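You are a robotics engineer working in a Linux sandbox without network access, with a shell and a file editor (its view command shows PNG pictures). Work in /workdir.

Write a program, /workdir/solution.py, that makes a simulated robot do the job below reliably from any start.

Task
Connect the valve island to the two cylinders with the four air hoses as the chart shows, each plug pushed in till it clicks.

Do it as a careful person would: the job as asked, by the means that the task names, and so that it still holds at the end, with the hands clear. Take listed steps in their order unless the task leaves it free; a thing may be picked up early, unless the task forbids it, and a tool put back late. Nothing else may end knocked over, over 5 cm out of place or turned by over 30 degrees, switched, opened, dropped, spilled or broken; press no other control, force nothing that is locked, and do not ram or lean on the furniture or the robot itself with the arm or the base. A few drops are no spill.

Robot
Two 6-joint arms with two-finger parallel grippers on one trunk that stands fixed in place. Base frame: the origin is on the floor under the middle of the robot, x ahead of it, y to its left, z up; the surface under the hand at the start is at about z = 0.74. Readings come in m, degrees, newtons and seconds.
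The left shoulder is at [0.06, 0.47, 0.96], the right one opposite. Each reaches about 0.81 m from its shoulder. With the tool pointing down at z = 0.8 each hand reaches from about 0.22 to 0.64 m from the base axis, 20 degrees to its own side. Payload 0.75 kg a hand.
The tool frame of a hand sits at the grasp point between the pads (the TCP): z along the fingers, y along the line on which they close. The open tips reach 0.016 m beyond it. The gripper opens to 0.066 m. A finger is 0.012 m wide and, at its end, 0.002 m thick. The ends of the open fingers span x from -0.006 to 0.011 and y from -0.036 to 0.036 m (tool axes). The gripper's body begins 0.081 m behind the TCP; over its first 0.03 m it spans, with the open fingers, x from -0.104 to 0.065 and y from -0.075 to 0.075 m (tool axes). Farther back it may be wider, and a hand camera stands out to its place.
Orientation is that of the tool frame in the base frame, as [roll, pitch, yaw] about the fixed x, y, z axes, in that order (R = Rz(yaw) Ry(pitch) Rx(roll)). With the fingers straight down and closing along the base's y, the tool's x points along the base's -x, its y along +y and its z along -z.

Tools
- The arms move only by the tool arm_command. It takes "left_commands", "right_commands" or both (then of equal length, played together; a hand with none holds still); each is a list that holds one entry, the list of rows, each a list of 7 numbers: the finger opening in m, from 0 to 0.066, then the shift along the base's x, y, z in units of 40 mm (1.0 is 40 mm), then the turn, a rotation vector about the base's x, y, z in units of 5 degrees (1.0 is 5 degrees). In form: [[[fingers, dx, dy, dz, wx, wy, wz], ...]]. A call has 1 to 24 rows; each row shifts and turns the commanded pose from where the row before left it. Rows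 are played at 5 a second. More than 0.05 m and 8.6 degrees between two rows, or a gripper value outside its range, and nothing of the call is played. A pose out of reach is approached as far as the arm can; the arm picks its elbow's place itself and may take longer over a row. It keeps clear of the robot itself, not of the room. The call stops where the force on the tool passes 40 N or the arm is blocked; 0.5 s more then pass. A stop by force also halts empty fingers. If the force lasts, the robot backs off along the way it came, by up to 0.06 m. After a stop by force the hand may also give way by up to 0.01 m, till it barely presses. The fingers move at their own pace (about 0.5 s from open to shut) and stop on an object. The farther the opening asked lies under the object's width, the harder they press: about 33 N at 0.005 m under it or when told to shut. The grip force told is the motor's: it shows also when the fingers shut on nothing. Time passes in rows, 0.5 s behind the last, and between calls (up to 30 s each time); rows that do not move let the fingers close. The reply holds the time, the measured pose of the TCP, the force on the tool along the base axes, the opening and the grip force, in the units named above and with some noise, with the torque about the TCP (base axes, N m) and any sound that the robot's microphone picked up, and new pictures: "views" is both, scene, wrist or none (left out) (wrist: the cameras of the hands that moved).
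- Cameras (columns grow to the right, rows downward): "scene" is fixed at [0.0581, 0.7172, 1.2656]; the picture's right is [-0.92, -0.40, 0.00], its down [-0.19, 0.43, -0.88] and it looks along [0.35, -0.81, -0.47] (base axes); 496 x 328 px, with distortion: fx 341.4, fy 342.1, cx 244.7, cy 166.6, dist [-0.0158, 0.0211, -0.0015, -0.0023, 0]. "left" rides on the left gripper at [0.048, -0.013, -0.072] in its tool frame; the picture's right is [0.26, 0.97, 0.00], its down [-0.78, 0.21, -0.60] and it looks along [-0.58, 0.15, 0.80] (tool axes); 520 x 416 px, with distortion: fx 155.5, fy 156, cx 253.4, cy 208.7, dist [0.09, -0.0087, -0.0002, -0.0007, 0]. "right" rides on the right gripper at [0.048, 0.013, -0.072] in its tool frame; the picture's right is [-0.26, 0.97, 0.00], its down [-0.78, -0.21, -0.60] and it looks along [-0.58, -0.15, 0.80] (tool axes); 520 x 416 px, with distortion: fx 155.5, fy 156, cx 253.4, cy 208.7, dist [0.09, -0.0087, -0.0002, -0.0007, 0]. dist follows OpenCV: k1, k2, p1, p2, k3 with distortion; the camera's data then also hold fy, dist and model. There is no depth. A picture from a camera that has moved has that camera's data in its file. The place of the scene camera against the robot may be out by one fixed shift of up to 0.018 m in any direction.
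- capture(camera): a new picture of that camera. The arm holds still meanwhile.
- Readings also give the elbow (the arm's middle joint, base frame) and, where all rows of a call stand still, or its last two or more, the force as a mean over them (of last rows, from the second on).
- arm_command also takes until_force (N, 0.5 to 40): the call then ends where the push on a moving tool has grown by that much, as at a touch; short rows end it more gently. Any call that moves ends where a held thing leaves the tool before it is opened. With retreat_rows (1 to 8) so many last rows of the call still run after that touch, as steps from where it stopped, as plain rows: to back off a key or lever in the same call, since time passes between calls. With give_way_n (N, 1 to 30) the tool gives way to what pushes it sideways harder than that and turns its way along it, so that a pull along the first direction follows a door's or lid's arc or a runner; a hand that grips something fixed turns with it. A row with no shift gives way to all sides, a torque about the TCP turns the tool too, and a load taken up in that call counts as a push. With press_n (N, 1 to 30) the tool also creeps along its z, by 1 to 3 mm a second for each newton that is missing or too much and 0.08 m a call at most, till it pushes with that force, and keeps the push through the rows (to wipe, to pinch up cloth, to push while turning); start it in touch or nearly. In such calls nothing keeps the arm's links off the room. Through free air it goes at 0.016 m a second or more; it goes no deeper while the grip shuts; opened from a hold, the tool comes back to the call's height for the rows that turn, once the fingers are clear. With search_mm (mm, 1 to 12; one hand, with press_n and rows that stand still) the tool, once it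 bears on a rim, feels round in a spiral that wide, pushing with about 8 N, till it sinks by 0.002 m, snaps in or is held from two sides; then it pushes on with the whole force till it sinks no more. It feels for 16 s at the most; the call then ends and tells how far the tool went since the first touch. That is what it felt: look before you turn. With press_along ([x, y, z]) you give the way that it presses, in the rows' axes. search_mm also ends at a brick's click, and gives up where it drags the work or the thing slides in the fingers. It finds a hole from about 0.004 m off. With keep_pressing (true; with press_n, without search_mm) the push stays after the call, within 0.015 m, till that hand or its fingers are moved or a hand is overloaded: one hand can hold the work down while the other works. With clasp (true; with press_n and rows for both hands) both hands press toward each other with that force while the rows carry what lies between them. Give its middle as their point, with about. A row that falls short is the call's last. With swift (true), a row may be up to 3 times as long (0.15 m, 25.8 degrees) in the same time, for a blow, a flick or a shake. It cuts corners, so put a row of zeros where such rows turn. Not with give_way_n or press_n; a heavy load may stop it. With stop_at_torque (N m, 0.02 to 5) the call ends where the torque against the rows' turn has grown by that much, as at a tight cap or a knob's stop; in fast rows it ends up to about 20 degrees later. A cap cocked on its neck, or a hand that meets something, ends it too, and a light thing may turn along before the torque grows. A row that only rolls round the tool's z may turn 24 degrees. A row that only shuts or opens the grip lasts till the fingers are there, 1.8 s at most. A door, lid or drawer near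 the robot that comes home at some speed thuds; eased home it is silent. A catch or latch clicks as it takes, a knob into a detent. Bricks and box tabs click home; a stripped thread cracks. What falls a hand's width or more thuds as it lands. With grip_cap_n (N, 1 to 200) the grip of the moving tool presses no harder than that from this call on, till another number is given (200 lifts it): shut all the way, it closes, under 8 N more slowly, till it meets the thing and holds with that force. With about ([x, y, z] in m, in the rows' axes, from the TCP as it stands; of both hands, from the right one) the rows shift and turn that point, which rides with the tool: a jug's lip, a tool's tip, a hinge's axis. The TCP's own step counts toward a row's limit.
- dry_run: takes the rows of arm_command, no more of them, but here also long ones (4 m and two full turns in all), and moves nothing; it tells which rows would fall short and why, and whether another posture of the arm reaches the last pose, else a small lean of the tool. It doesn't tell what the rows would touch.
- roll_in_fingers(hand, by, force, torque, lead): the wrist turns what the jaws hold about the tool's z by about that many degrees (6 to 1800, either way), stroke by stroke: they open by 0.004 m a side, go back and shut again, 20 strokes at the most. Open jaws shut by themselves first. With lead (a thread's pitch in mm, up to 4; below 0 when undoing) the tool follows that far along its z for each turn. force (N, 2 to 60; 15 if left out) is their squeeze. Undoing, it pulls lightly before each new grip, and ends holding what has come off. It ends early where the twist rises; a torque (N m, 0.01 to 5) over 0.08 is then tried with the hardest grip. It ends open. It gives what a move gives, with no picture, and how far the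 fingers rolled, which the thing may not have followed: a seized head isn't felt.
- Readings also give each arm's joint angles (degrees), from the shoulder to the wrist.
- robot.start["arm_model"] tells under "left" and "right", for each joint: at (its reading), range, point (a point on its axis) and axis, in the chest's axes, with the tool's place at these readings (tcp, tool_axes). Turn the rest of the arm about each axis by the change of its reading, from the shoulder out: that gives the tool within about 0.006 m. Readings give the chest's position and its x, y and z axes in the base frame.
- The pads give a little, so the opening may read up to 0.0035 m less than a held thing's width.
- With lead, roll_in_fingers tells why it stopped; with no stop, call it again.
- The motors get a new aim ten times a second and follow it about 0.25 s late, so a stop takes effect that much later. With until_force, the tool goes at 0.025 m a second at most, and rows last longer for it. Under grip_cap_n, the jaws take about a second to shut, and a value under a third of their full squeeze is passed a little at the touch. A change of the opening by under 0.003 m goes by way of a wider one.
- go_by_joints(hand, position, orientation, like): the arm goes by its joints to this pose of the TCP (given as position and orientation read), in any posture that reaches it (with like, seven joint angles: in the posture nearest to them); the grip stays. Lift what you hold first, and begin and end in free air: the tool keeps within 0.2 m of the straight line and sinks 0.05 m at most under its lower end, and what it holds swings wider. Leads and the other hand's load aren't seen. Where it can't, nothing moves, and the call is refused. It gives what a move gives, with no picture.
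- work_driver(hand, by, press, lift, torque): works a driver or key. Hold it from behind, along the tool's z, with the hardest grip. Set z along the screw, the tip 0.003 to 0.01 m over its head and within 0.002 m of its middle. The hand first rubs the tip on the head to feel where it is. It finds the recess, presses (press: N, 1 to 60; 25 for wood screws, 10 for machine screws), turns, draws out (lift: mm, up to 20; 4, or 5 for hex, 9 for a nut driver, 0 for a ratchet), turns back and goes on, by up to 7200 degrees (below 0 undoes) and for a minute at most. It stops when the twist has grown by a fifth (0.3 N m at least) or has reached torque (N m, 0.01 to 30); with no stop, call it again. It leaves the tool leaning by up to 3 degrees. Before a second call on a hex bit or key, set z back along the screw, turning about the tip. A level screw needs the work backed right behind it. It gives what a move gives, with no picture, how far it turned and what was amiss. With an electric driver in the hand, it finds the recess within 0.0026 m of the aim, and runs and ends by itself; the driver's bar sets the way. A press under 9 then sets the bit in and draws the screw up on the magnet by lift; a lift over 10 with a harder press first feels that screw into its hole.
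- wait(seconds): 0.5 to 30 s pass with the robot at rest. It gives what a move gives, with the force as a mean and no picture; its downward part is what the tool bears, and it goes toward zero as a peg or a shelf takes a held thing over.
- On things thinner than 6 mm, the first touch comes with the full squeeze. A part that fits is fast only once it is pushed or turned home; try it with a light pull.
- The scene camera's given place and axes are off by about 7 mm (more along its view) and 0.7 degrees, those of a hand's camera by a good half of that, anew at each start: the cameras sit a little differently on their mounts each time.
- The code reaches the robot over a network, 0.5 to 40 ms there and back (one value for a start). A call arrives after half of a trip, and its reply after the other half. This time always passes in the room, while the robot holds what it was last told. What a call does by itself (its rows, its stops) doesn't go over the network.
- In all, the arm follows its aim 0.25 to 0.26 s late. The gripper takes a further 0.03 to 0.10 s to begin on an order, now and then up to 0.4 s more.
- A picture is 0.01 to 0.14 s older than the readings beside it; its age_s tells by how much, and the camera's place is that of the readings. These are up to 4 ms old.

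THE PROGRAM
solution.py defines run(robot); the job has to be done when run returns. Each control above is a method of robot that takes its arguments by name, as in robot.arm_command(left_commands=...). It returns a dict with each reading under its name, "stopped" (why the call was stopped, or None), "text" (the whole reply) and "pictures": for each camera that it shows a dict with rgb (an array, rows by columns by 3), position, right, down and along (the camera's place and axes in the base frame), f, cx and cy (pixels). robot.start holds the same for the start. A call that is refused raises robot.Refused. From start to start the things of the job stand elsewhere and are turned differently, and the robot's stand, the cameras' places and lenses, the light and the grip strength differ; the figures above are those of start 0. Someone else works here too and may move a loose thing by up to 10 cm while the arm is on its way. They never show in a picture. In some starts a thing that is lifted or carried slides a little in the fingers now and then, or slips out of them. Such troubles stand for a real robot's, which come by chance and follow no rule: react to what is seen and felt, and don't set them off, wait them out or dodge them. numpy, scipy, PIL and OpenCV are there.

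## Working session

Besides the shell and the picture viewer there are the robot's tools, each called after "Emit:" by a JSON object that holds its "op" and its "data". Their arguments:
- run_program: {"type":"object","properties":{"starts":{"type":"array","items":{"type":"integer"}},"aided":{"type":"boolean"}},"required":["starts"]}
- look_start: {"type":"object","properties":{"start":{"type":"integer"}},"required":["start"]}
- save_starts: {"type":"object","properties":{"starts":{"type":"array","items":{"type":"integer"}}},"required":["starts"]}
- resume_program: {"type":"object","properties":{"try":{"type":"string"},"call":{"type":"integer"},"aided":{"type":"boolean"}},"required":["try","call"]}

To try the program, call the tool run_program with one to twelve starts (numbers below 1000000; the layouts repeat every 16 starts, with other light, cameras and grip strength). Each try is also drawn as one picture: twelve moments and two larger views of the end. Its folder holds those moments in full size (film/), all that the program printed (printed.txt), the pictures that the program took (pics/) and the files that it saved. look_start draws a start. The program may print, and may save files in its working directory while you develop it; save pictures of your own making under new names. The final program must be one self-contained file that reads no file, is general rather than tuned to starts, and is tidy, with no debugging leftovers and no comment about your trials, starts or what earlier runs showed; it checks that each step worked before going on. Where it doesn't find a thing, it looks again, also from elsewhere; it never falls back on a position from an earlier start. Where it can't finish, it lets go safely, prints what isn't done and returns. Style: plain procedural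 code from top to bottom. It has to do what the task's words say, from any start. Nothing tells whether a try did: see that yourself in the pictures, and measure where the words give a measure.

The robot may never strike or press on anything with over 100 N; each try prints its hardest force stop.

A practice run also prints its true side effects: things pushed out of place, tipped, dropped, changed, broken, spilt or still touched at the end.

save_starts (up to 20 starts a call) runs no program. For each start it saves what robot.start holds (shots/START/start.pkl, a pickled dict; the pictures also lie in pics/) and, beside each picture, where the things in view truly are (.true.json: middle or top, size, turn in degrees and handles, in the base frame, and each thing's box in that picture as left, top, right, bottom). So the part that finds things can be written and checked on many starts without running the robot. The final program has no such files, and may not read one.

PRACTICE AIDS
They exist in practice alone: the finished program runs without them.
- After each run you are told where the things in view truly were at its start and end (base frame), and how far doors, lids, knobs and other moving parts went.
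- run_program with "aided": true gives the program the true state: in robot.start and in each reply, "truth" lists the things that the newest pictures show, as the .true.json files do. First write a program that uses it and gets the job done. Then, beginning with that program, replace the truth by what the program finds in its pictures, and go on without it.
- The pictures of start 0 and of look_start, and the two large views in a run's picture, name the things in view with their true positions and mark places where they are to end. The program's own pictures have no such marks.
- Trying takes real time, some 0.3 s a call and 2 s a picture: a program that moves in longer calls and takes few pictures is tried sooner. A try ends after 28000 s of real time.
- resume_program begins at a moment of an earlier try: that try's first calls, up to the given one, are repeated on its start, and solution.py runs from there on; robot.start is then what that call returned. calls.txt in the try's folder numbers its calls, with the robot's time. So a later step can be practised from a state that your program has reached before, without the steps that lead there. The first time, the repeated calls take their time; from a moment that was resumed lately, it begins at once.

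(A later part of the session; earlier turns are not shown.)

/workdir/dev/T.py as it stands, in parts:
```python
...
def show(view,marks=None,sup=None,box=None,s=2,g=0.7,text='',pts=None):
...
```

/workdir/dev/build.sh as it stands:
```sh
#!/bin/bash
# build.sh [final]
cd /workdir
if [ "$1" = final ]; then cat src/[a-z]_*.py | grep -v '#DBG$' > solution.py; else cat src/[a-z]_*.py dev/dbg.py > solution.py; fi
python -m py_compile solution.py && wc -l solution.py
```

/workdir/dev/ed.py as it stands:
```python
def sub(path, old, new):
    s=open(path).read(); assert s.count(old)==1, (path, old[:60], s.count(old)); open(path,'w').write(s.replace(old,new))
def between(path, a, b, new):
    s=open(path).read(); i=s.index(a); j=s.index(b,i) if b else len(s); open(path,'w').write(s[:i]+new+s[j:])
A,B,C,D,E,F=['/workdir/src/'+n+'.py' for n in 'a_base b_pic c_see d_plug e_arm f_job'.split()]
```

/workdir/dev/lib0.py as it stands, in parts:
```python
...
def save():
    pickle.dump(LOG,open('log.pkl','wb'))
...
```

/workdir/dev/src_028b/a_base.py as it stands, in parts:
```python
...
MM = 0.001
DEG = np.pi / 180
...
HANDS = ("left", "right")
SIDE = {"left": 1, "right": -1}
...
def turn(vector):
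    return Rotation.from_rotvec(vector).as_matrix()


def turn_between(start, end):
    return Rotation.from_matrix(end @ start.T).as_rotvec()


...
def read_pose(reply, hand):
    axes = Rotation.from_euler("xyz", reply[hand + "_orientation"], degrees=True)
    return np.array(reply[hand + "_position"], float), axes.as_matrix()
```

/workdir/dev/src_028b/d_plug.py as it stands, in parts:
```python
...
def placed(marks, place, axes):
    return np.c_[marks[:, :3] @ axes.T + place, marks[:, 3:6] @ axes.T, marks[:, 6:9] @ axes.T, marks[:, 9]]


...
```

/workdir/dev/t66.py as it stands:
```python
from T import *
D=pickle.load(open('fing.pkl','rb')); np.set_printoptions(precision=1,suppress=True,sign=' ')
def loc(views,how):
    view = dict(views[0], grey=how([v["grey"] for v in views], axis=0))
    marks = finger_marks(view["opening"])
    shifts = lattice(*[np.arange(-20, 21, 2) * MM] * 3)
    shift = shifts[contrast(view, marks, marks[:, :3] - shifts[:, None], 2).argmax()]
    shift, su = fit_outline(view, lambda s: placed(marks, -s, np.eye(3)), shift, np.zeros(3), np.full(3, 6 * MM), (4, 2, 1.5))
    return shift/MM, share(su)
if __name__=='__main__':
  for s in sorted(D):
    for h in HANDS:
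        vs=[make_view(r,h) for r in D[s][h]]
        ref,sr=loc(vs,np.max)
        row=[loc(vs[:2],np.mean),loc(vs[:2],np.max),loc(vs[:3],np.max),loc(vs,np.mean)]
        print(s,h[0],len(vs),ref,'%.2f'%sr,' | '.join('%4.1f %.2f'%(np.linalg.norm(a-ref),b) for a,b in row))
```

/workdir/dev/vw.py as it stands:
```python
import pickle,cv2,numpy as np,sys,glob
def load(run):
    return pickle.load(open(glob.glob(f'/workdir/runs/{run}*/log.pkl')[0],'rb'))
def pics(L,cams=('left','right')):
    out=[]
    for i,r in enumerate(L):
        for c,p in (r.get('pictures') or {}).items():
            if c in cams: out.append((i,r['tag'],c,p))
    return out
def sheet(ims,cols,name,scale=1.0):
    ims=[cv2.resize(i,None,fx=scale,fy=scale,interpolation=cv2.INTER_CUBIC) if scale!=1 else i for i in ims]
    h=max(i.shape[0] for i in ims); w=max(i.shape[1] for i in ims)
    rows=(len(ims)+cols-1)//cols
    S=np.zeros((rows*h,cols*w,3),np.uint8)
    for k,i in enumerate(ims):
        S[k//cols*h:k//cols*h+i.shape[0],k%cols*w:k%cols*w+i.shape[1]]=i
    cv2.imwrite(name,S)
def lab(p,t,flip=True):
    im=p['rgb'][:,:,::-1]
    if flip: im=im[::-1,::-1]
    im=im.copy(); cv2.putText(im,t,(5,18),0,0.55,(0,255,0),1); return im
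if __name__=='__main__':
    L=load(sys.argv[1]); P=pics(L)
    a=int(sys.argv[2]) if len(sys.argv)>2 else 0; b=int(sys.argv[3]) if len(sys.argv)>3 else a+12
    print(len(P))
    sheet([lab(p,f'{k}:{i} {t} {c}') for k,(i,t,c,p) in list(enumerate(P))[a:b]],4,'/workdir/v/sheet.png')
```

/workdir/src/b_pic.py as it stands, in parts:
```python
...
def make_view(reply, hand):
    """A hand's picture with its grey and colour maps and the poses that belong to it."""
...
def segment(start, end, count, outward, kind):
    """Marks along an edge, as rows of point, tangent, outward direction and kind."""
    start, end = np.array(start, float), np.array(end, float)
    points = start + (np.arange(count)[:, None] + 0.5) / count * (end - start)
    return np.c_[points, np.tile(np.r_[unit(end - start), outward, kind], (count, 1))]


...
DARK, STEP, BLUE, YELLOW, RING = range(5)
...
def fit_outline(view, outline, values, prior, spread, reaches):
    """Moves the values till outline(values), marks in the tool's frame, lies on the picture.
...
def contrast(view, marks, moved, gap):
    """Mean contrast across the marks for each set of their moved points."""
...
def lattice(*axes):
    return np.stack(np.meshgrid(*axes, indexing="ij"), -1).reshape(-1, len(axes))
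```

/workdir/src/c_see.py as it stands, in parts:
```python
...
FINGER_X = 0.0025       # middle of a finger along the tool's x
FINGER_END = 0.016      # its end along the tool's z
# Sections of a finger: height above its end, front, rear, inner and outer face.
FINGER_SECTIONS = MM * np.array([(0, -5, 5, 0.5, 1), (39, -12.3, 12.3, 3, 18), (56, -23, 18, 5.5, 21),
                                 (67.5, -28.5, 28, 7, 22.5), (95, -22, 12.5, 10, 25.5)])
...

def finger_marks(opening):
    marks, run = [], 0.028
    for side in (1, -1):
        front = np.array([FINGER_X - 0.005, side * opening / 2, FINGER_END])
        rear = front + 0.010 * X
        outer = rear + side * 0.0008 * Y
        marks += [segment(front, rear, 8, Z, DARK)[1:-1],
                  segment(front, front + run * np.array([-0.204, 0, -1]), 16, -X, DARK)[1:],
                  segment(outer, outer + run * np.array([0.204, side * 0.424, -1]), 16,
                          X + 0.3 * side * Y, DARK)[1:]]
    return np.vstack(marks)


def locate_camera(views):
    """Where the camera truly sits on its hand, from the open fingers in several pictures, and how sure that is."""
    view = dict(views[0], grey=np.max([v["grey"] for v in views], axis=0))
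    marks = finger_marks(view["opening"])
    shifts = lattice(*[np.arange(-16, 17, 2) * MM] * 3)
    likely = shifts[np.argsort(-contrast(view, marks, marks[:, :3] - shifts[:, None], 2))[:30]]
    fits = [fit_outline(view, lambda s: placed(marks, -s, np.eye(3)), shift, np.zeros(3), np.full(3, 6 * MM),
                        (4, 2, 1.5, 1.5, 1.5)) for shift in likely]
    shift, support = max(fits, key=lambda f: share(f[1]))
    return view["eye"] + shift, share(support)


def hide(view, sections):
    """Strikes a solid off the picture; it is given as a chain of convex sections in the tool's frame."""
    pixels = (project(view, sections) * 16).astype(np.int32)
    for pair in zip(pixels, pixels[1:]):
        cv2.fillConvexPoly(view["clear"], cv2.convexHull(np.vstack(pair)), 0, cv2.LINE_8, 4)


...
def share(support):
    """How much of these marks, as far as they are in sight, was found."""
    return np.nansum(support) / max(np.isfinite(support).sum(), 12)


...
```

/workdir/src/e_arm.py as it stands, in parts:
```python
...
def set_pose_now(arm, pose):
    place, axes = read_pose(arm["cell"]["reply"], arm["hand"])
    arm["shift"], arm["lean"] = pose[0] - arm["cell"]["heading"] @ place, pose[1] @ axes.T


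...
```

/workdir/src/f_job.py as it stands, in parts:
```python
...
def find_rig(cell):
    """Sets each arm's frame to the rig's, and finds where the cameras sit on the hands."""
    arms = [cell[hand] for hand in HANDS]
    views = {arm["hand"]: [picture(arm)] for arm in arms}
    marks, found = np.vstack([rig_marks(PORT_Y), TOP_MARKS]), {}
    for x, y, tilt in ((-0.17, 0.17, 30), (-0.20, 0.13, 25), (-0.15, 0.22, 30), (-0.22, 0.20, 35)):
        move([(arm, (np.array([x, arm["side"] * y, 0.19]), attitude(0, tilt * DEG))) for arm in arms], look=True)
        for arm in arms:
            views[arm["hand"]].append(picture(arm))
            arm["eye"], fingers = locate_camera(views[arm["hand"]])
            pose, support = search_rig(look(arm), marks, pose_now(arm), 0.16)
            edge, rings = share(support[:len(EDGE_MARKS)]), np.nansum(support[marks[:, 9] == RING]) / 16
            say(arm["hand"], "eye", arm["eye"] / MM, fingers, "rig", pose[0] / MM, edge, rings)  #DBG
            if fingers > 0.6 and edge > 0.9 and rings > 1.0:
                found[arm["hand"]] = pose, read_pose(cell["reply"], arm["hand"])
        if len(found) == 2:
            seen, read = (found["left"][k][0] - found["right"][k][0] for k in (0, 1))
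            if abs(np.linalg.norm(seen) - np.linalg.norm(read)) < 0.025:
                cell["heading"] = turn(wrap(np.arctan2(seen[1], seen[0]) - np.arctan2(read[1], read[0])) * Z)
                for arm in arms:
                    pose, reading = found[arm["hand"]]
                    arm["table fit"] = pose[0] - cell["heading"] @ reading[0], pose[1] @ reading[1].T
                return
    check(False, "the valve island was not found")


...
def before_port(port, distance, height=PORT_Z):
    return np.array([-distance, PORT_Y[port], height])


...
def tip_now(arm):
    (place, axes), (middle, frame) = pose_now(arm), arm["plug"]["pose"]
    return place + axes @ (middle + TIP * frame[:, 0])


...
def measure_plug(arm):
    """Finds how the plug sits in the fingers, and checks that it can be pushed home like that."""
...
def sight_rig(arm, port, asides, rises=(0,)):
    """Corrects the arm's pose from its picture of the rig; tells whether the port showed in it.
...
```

```bash
cd /workdir; python - <<'E'
exec(open('/workdir/dev/ed.py').read())
sub(C,'(39, -12.3, 12.3, 3, 18)','(39, -17.5, 13.2, 3, 18)')
between(C,'def finger_marks','def hide(','''def finger_marks(opening):
    marks, run = [], 0.028
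    for side in (1, -1):
        front = np.array([FINGER_X - 0.005, side * opening / 2, FINGER_END])
        rear = front + 0.010 * X
        outer = rear + side * 0.001 * Y
        marks += [segment(front, rear, 8, Z, DARK)[1:-1],
                  segment(front, front + run * np.array([-0.32, side * 0.08, -1]), 16, -X, DARK)[1:],
                  segment(outer, outer + run * np.array([0.21, side * 0.405, -1]), 16,
                          X + 0.3 * side * Y, DARK)[1:]]
    return np.vstack(marks)


def locate_camera(views):
    """Where the camera truly sits on its hand, from the open fingers in several pictures, and how sure that is."""
    view = dict(views[0], grey=np.max([v["grey"] for v in views], axis=0))
    marks, grasp_point = finger_marks(view["opening"]), np.array([FINGER_X, 0, FINGER_END - 0.005])

    def outline(v):
        return placed(marks, grasp_point - turn(v[3:]) @ grasp_point - v[:3], turn(v[3:]))

    shifts = lattice(*[np.arange(-16, 17, 2) * MM] * 3)
    likely = shifts[np.argsort(-contrast(view, marks, marks[:, :3] - shifts[:, None], 2))[:30]]
    fits = [fit_outline(view, outline, np.r_[shift, 0, 0, 0], np.zeros(6), np.repeat([6 * MM, 0.5 * DEG], 3),
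                        (4, 2, 1.5, 1.5)) for shift in likely]
    values, support = max(fits, key=lambda f: share(f[1]))
    return view["eye"] + values[:3], share(support)


''')
sub(F,'fingers > 0.6 and','fingers > 0.75 and')
E
cd dev; cat > t70.py <<'E'
from t66 import *
E=[]; eyes={}
for s in sorted(D):
    for h in HANDS:
        vs=[make_view(r,h) for r in D[s][h]]
        ref,sr=locate_camera(vs); e,sh=locate_camera(vs[:2]); eyes[s,h]=e
        E.append((np.linalg.norm(e-ref)/MM,sh))
        if E[-1][0]>0.5 or sh<0.9: print(s,h,(e-vs[0]['eye'])/MM,(ref-vs[0]['eye'])/MM,'%.2f %.2f'%(sh,sr))
print(np.percentile(E,[0,50,90,100],axis=0)*10); pickle.dump(eyes,open('eyes.pkl','wb'))
E
python t70.py; cat > t73.py <<'E'
# whole sighting chain with the present source and freshly located cameras
import sys,time,glob,re; sys.path.insert(0,'dev')
import T
from T import *
from multiprocessing import Pool
C=pickle.load(open('dev/'+sys.argv[1],'rb')); EY=pickle.load(open('dev/eyes.pkl','rb'))
T.check=lambda *a:None
def work(k):
    c=C[k]; r,m=c['port']; h=m['hand']; p,a=read_pose(r,h); s=int(re.split('[/ ]',c['tag'])[1])
    cell={'reply':r,'heading':turn(turn_between(a,m['now'][1])[2]*Z),'filled':m['filled'],'setbacks':0}
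    arm={'cell':cell,'hand':h,'eye':EY[s,h],'plug':None,'side':SIDE[h]}; T.set_pose_now(arm,m['now']); port=m['port']
    e=np.arange(-24,25,4)*MM; ok=T.sight_rig(arm,port,e,e)
    cell['reply']=c['heldview'][0]; arm['plug']={'pose':(c['held'][0]+arm['eye']-m['eye'],c['held'][1]),'colour':c['heldview'][1]['colour']}; T.measure_plug(arm); q=arm['plug']['boot'],arm['plug']['metal'],arm['plug']['pose'][0][1]/MM
    for r,m in c['near']:
        cell['reply']=r; ok=T.sight_rig(arm,port,m['guesses'])
    return c['true']-(T.tip_now(arm)-before_port(port,0))/MM,ok,q
if __name__=='__main__':
    with Pool(2) as p: R=p.map(work,range(len(C)),2)
    np.set_printoptions(precision=1); E=np.array([r[0] for r in R]); W=np.array([c['true']-c['seen'] for c in C])
    for n,e in(('now',E),('was',W)): d=e-np.median(e,0); print(n,'med',np.median(e,0),'rms*10',np.sqrt((np.clip(d,-4,4)**2).mean(0))*10,'n>1.5',(np.hypot(d[:,1],d[:,2])>1.5).sum(),'of',len(e))
    print('fail',sum(not r[1] for r in R),'boot, metal, y',np.percentile([r[2] for r in R],[0,10,50,90],axis=0)*100)
    for k,r in enumerate(R):
        if np.abs(r[0]-[0.7,0,0.6])[[0,2]].max()>2.0 or not r[1]: print('    ',k,C[k]['tag'],C[k]['port'][1]['port'],r[0],r[1],'was',W[k],np.array(r[2])*10)
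E
cd ..; time python dev/t73.py chain.pkl
```

```text
32 left [ 3.7 -4.8 -5.7] [ 3.8 -4.8 -5.7] 0.84 0.99
42 left [-0.1 -0.9  2.5] [ 0.1 -1.   2.3] 0.88 0.98
46 right [ 3.9 -3.4 -0.1] [ 4.  -3.4 -0.5] 0.89 0.96
[[ 0.1  8.4]
 [ 0.6  9.8]
 [ 1.3  9.9]
 [ 3.9  9.9]]
now med [ 0.8 -0.1  0.4] rms*10 [8.3 5.4 7.9] n>1.5 5 of 72
was med [ 0.8 -0.1  0.6] rms*10 [10.9  7.9  9.6] n>1.5 7 of 72
fail 0 boot, metal, y [[ 74.1  42.2 -31.4]
 [ 79.5  61.9 -19. ]
 [ 88.3  69.4  -1.5]
 [ 92.6  79.6  14.6]]
     16 29/58 48 1B [ 2.7  0.4 -4.4] True was [ 7.2  3.4 -7.7] [ 7.4  4.2 -3.1]
     23 29/62 353 PUSHER OUT [-1.3  0.4  1.3] True was [-1.1  0.5  1.5] [ 9.4  8.  -0.3]
     71 29/78 430 GATE IN [-1.6 -0.2  1.1] True was [-1.4 -0.   1.2] [8.9 7.  2.3]
real	1m56.453s
user	3m49.600s
sys	0m0.611s
```

Emit:
{"op": "save_starts", "data": {"starts": [120,121,122,123,124,125,126,127,128,129,130,131,132,133,134,135,136,137,138,139]}}

```text
shots/120: start.pkl, pics/000_scene.true.json, pics/000_right.true.json, pics/000_left.true.json
shots/121: start.pkl, pics/000_scene.true.json, pics/000_right.true.json, pics/000_left.true.json
shots/122: start.pkl, pics/000_scene.true.json, pics/000_right.true.json, pics/000_left.true.json
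shots/123: start.pkl, pics/000_scene.true.json, pics/000_right.true.json, pics/000_left.true.json
shots/124: start.pkl, pics/000_scene.true.json, pics/000_right.true.json, pics/000_left.true.json
shots/125: start.pkl, pics/000_scene.true.json, pics/000_right.true.json, pics/000_left.true.json
shots/126: start.pkl, pics/000_scene.true.json, pics/000_right.true.json, pics/000_left.true.json
shots/127: start.pkl, pics/000_scene.true.json, pics/000_right.true.json, pics/000_left.true.json
shots/128: start.pkl, pics/000_scene.true.json, pics/000_right.true.json, pics/000_left.true.json
shots/129: start.pkl, pics/000_scene.true.json, pics/000_right.true.json, pics/000_left.true.json
shots/130: start.pkl, pics/000_scene.true.json, pics/000_right.true.json, pics/000_left.true.json
shots/131: start.pkl, pics/000_scene.true.json, pics/000_right.true.json, pics/000_left.true.json
shots/132: start.pkl, pics/000_scene.true.json, pics/000_right.true.json, pics/000_left.true.json
shots/133: start.pkl, pics/000_scene.true.json, pics/000_right.true.json, pics/000_left.true.json
shots/134: start.pkl, pics/000_scene.true.json, pics/000_right.true.json, pics/000_left.true.json
shots/135: start.pkl, pics/000_scene.true.json, pics/000_right.true.json, pics/000_left.true.json
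shots/136: start.pkl, pics/000_scene.true.json, pics/000_right.true.json, pics/000_left.true.json
shots/137: start.pkl, pics/000_scene.true.json, pics/000_right.true.json, pics/000_left.true.json
shots/138: start.pkl, pics/000_scene.true.json, pics/000_right.true.json, pics/000_left.true.json
shots/139: start.pkl, pics/000_scene.true.json, pics/000_right.true.json, pics/000_left.true.json
```

Emit:
{"op": "save_starts", "data": {"starts": [140,141,142,143,144,145,146,147,148,149,150,151,152,153,154,155,156,157,158,159]}}

```text
shots/140: start.pkl, pics/000_scene.true.json, pics/000_right.true.json, pics/000_left.true.json
shots/141: start.pkl, pics/000_scene.true.json, pics/000_right.true.json, pics/000_left.true.json
shots/142: start.pkl, pics/000_scene.true.json, pics/000_right.true.json, pics/000_left.true.json
shots/143: start.pkl, pics/000_scene.true.json, pics/000_right.true.json, pics/000_left.true.json
shots/144: start.pkl, pics/000_scene.true.json, pics/000_right.true.json, pics/000_left.true.json
shots/145: start.pkl, pics/000_scene.true.json, pics/000_right.true.json, pics/000_left.true.json
shots/146: start.pkl, pics/000_scene.true.json, pics/000_right.true.json, pics/000_left.true.json
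shots/147: start.pkl, pics/000_scene.true.json, pics/000_right.true.json, pics/000_left.true.json
shots/148: start.pkl, pics/000_scene.true.json, pics/000_right.true.json, pics/000_left.true.json
shots/149: start.pkl, pics/000_scene.true.json, pics/000_right.true.json, pics/000_left.true.json
shots/150: start.pkl, pics/000_scene.true.json, pics/000_right.true.json, pics/000_left.true.json
shots/151: start.pkl, pics/000_scene.true.json, pics/000_right.true.json, pics/000_left.true.json
shots/152: start.pkl, pics/000_scene.true.json, pics/000_right.true.json, pics/000_left.true.json
shots/153: start.pkl, pics/000_scene.true.json, pics/000_right.true.json, pics/000_left.true.json
shots/154: start.pkl, pics/000_scene.true.json, pics/000_right.true.json, pics/000_left.true.json
shots/155: start.pkl, pics/000_scene.true.json, pics/000_right.true.json, pics/000_left.true.json
shots/156: start.pkl, pics/000_scene.true.json, pics/000_right.true.json, pics/000_left.true.json
shots/157: start.pkl, pics/000_scene.true.json, pics/000_right.true.json, pics/000_left.true.json
shots/158: start.pkl, pics/000_scene.true.json, pics/000_right.true.json, pics/000_left.true.json
shots/159: start.pkl, pics/000_scene.true.json, pics/000_right.true.json, pics/000_left.true.json
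```

Emit:
{"op": "save_starts", "data": {"starts": [160,161,162,163,164,165,166,167,168,169,170,171,172,173,174,175,176,177,178,179]}}

```text
shots/160: start.pkl, pics/000_scene.true.json, pics/000_right.true.json, pics/000_left.true.json
shots/161: start.pkl, pics/000_scene.true.json, pics/000_right.true.json, pics/000_left.true.json
shots/162: start.pkl, pics/000_scene.true.json, pics/000_right.true.json, pics/000_left.true.json
shots/163: start.pkl, pics/000_scene.true.json, pics/000_right.true.json, pics/000_left.true.json
shots/164: start.pkl, pics/000_scene.true.json, pics/000_right.true.json, pics/000_left.true.json
shots/165: start.pkl, pics/000_scene.true.json, pics/000_right.true.json, pics/000_left.true.json
shots/166: start.pkl, pics/000_scene.true.json, pics/000_right.true.json, pics/000_left.true.json
shots/167: start.pkl, pics/000_scene.true.json, pics/000_right.true.json, pics/000_left.true.json
shots/168: start.pkl, pics/000_scene.true.json, pics/000_right.true.json, pics/000_left.true.json
shots/169: start.pkl, pics/000_scene.true.json, pics/000_right.true.json, pics/000_left.true.json
shots/170: start.pkl, pics/000_scene.true.json, pics/000_right.true.json, pics/000_left.true.json
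shots/171: start.pkl, pics/000_scene.true.json, pics/000_right.true.json, pics/000_left.true.json
shots/172: start.pkl, pics/000_scene.true.json, pics/000_right.true.json, pics/000_left.true.json
shots/173: start.pkl, pics/000_scene.true.json, pics/000_right.true.json, pics/000_left.true.json
shots/174: start.pkl, pics/000_scene.true.json, pics/000_right.true.json, pics/000_left.true.json
shots/175: start.pkl, pics/000_scene.true.json, pics/000_right.true.json, pics/000_left.true.json
shots/176: start.pkl, pics/000_scene.true.json, pics/000_right.true.json, pics/000_left.true.json
shots/177: start.pkl, pics/000_scene.true.json, pics/000_right.true.json, pics/000_left.true.json
shots/178: start.pkl, pics/000_scene.true.json, pics/000_right.true.json, pics/000_left.true.json
shots/179: start.pkl, pics/000_scene.true.json, pics/000_right.true.json, pics/000_left.true.json
```

Emit:
{"op": "save_starts", "data": {"starts": [180,181,182,183,184,185,186,187,188,189,190,191,192,193,194,195,196,197,198,199]}}

```text
shots/180: start.pkl, pics/000_scene.true.json, pics/000_right.true.json, pics/000_left.true.json
shots/181: start.pkl, pics/000_scene.true.json, pics/000_right.true.json, pics/000_left.true.json
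shots/182: start.pkl, pics/000_scene.true.json, pics/000_right.true.json, pics/000_left.true.json
shots/183: start.pkl, pics/000_scene.true.json, pics/000_right.true.json, pics/000_left.true.json
shots/184: start.pkl, pics/000_scene.true.json, pics/000_right.true.json, pics/000_left.true.json
shots/185: start.pkl, pics/000_scene.true.json, pics/000_right.true.json, pics/000_left.true.json
shots/186: start.pkl, pics/000_scene.true.json, pics/000_right.true.json, pics/000_left.true.json
shots/187: start.pkl, pics/000_scene.true.json, pics/000_right.true.json, pics/000_left.true.json
shots/188: start.pkl, pics/000_scene.true.json, pics/000_right.true.json, pics/000_left.true.json
shots/189: start.pkl, pics/000_scene.true.json, pics/000_right.true.json, pics/000_left.true.json
shots/190: start.pkl, pics/000_scene.true.json, pics/000_right.true.json, pics/000_left.true.json
shots/191: start.pkl, pics/000_scene.true.json, pics/000_right.true.json, pics/000_left.true.json
shots/192: start.pkl, pics/000_scene.true.json, pics/000_right.true.json, pics/000_left.true.json
shots/193: start.pkl, pics/000_scene.true.json, pics/000_right.true.json, pics/000_left.true.json
shots/194: start.pkl, pics/000_scene.true.json, pics/000_right.true.json, pics/000_left.true.json
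shots/195: start.pkl, pics/000_scene.true.json, pics/000_right.true.json, pics/000_left.true.json
shots/196: start.pkl, pics/000_scene.true.json, pics/000_right.true.json, pics/000_left.true.json
shots/197: start.pkl, pics/000_scene.true.json, pics/000_right.true.json, pics/000_left.true.json
shots/198: start.pkl, pics/000_scene.true.json, pics/000_right.true.json, pics/000_left.true.json
shots/199: start.pkl, pics/000_scene.true.json, pics/000_right.true.json, pics/000_left.true.json
```

```bash
cd /workdir; cat > dev/t74.py <<'E'
import sys; sys.path.insert(0,'dev')
from T import *
rows=[]
for f in sorted(glob.glob('shots/*/start.pkl'),key=lambda f:int(f.split('/')[1])):
    s=int(f.split('/')[1]); r=pickle.load(open(f,'rb'))
    for h in HANDS:
        v=make_view(r,h); rgb=np.asarray(r['pictures'][h]['rgb'],np.float32)
        mat=rgb[:150].reshape(-1,3); med=np.median(mat,0)
        g=v['grey']; noise=np.median(np.abs(g-cv2.blur(g,(3,3)))[20:150])
        mag=np.hypot(cv2.Sobel(g,5,1,0),cv2.Sobel(g,5,0,1))/8; gb=cv2.GaussianBlur(g,(0,0),2); mb=np.hypot(cv2.Sobel(gb,5,1,0),cv2.Sobel(gb,5,0,1))/8
        sharp=np.percentile(mag,99.5)/np.percentile(mb,99.5)
        b=np.sort(v['blue'][:215].ravel())[-150]; y=np.sort(v['yellow'][:215].ravel())[-150]
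        _,sh=locate_camera([v])
        rows.append((s,h=='left',med.mean(),(med[0]-med[2])/med.mean(),(med[1]-med.mean())/med.mean(),noise,sharp,b,y,(rgb.max(2)>250).mean(),sh))
R=np.array(rows); np.save('dev/light.npy',R)
for k,n in enumerate(['bright','warm','green','noise','sharp','blue','yellow','clipped','fingers'],2):
    o=np.argsort(R[:,k]); f=lambda i:'%d%s %.2f'%(R[i,0],'rl'[int(R[i,1])],R[i,k])
    print(n,'med %.2f'%np.median(R[:,k]),'| low',', '.join(map(f,o[:6])),'| high',', '.join(map(f,o[::-1][:6])))
E
python dev/t74.py
```

```text
bright med 141.50 | low 15l 73.33, 191l 79.67, 147r 88.00, 113l 89.33, 189r 91.00, 173r 93.00 | high 199l 200.00, 118r 190.33, 127r 187.00, 182r 185.00, 176r 185.00, 111r 180.33
warm med 0.01 | low 141l -0.33, 3r -0.28, 7r -0.26, 101l -0.25, 10l -0.24, 119r -0.22 | high 198r 0.22, 156l 0.19, 171r 0.19, 133r 0.19, 177l 0.17, 104l 0.17
green med 0.02 | low 152r -0.01, 127l -0.01, 136l -0.01, 121r -0.01, 141r -0.00, 124r -0.00 | high 187r 0.07, 153r 0.07, 7r 0.07, 9r 0.07, 135r 0.07, 130r 0.06
noise med 0.72 | low 130r 0.40, 11l 0.40, 113l 0.41, 109r 0.41, 101l 0.41, 100l 0.42 | high 181l 1.52, 177r 1.48, 111r 1.43, 13r 1.42, 108r 1.40, 154l 1.39
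sharp med 2.31 | low 175r 1.69, 163r 1.72, 172r 1.73, 146r 1.75, 141r 1.75, 173r 1.76 | high 184r 3.04, 15l 2.97, 133r 2.97, 181l 2.95, 137l 2.94, 178l 2.93
blue med 0.26 | low 199r 0.15, 109r 0.15, 173r 0.17, 147l 0.18, 171r 0.18, 187r 0.18 | high 110l 0.36, 126l 0.36, 134l 0.35, 142l 0.35, 136l 0.35, 163l 0.35
yellow med 0.27 | low 199r 0.17, 147r 0.19, 109r 0.20, 147l 0.20, 3r 0.20, 191l 0.20 | high 180l 0.35, 118l 0.34, 143l 0.34, 190l 0.34, 153l 0.33, 164l 0.33
clipped med 0.00 | low 0r 0.00, 2l 0.00, 6l 0.00, 5l 0.00, 12l 0.00, 10r 0.00 | high 199l 0.16, 118r 0.09, 121r 0.07, 127r 0.07, 199r 0.06, 111r 0.06
fingers med 0.93 | low 177l 0.73, 111r 0.74, 116l 0.75, 176r 0.75, 199l 0.76, 111l 0.76 | high 9r 0.99, 101l 0.99, 186r 0.99, 115l 0.99, 143r 0.98, 170r 0.98
```

```bash
cd /workdir; python - <<'E'
import sys; sys.path.insert(0,'dev')
from T import *
ims=[]
for s,h in ((199,'left'),(199,'right'),(109,'right'),(173,'right'),(147,'right'),(191,'left'),(141,'left'),(177,'right'),(111,'right'),(198,'right'),(175,'right'),(118,'right')):
    r=pickle.load(open(f'shots/{s}/start.pkl','rb')); ims.append(show(make_view(r,h),s=1,g=1,text=f'{s} {h}'))
sheet(ims,4,'/workdir/v/a.png')
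E
dev/build.sh
```

```text
1367 solution.py
```

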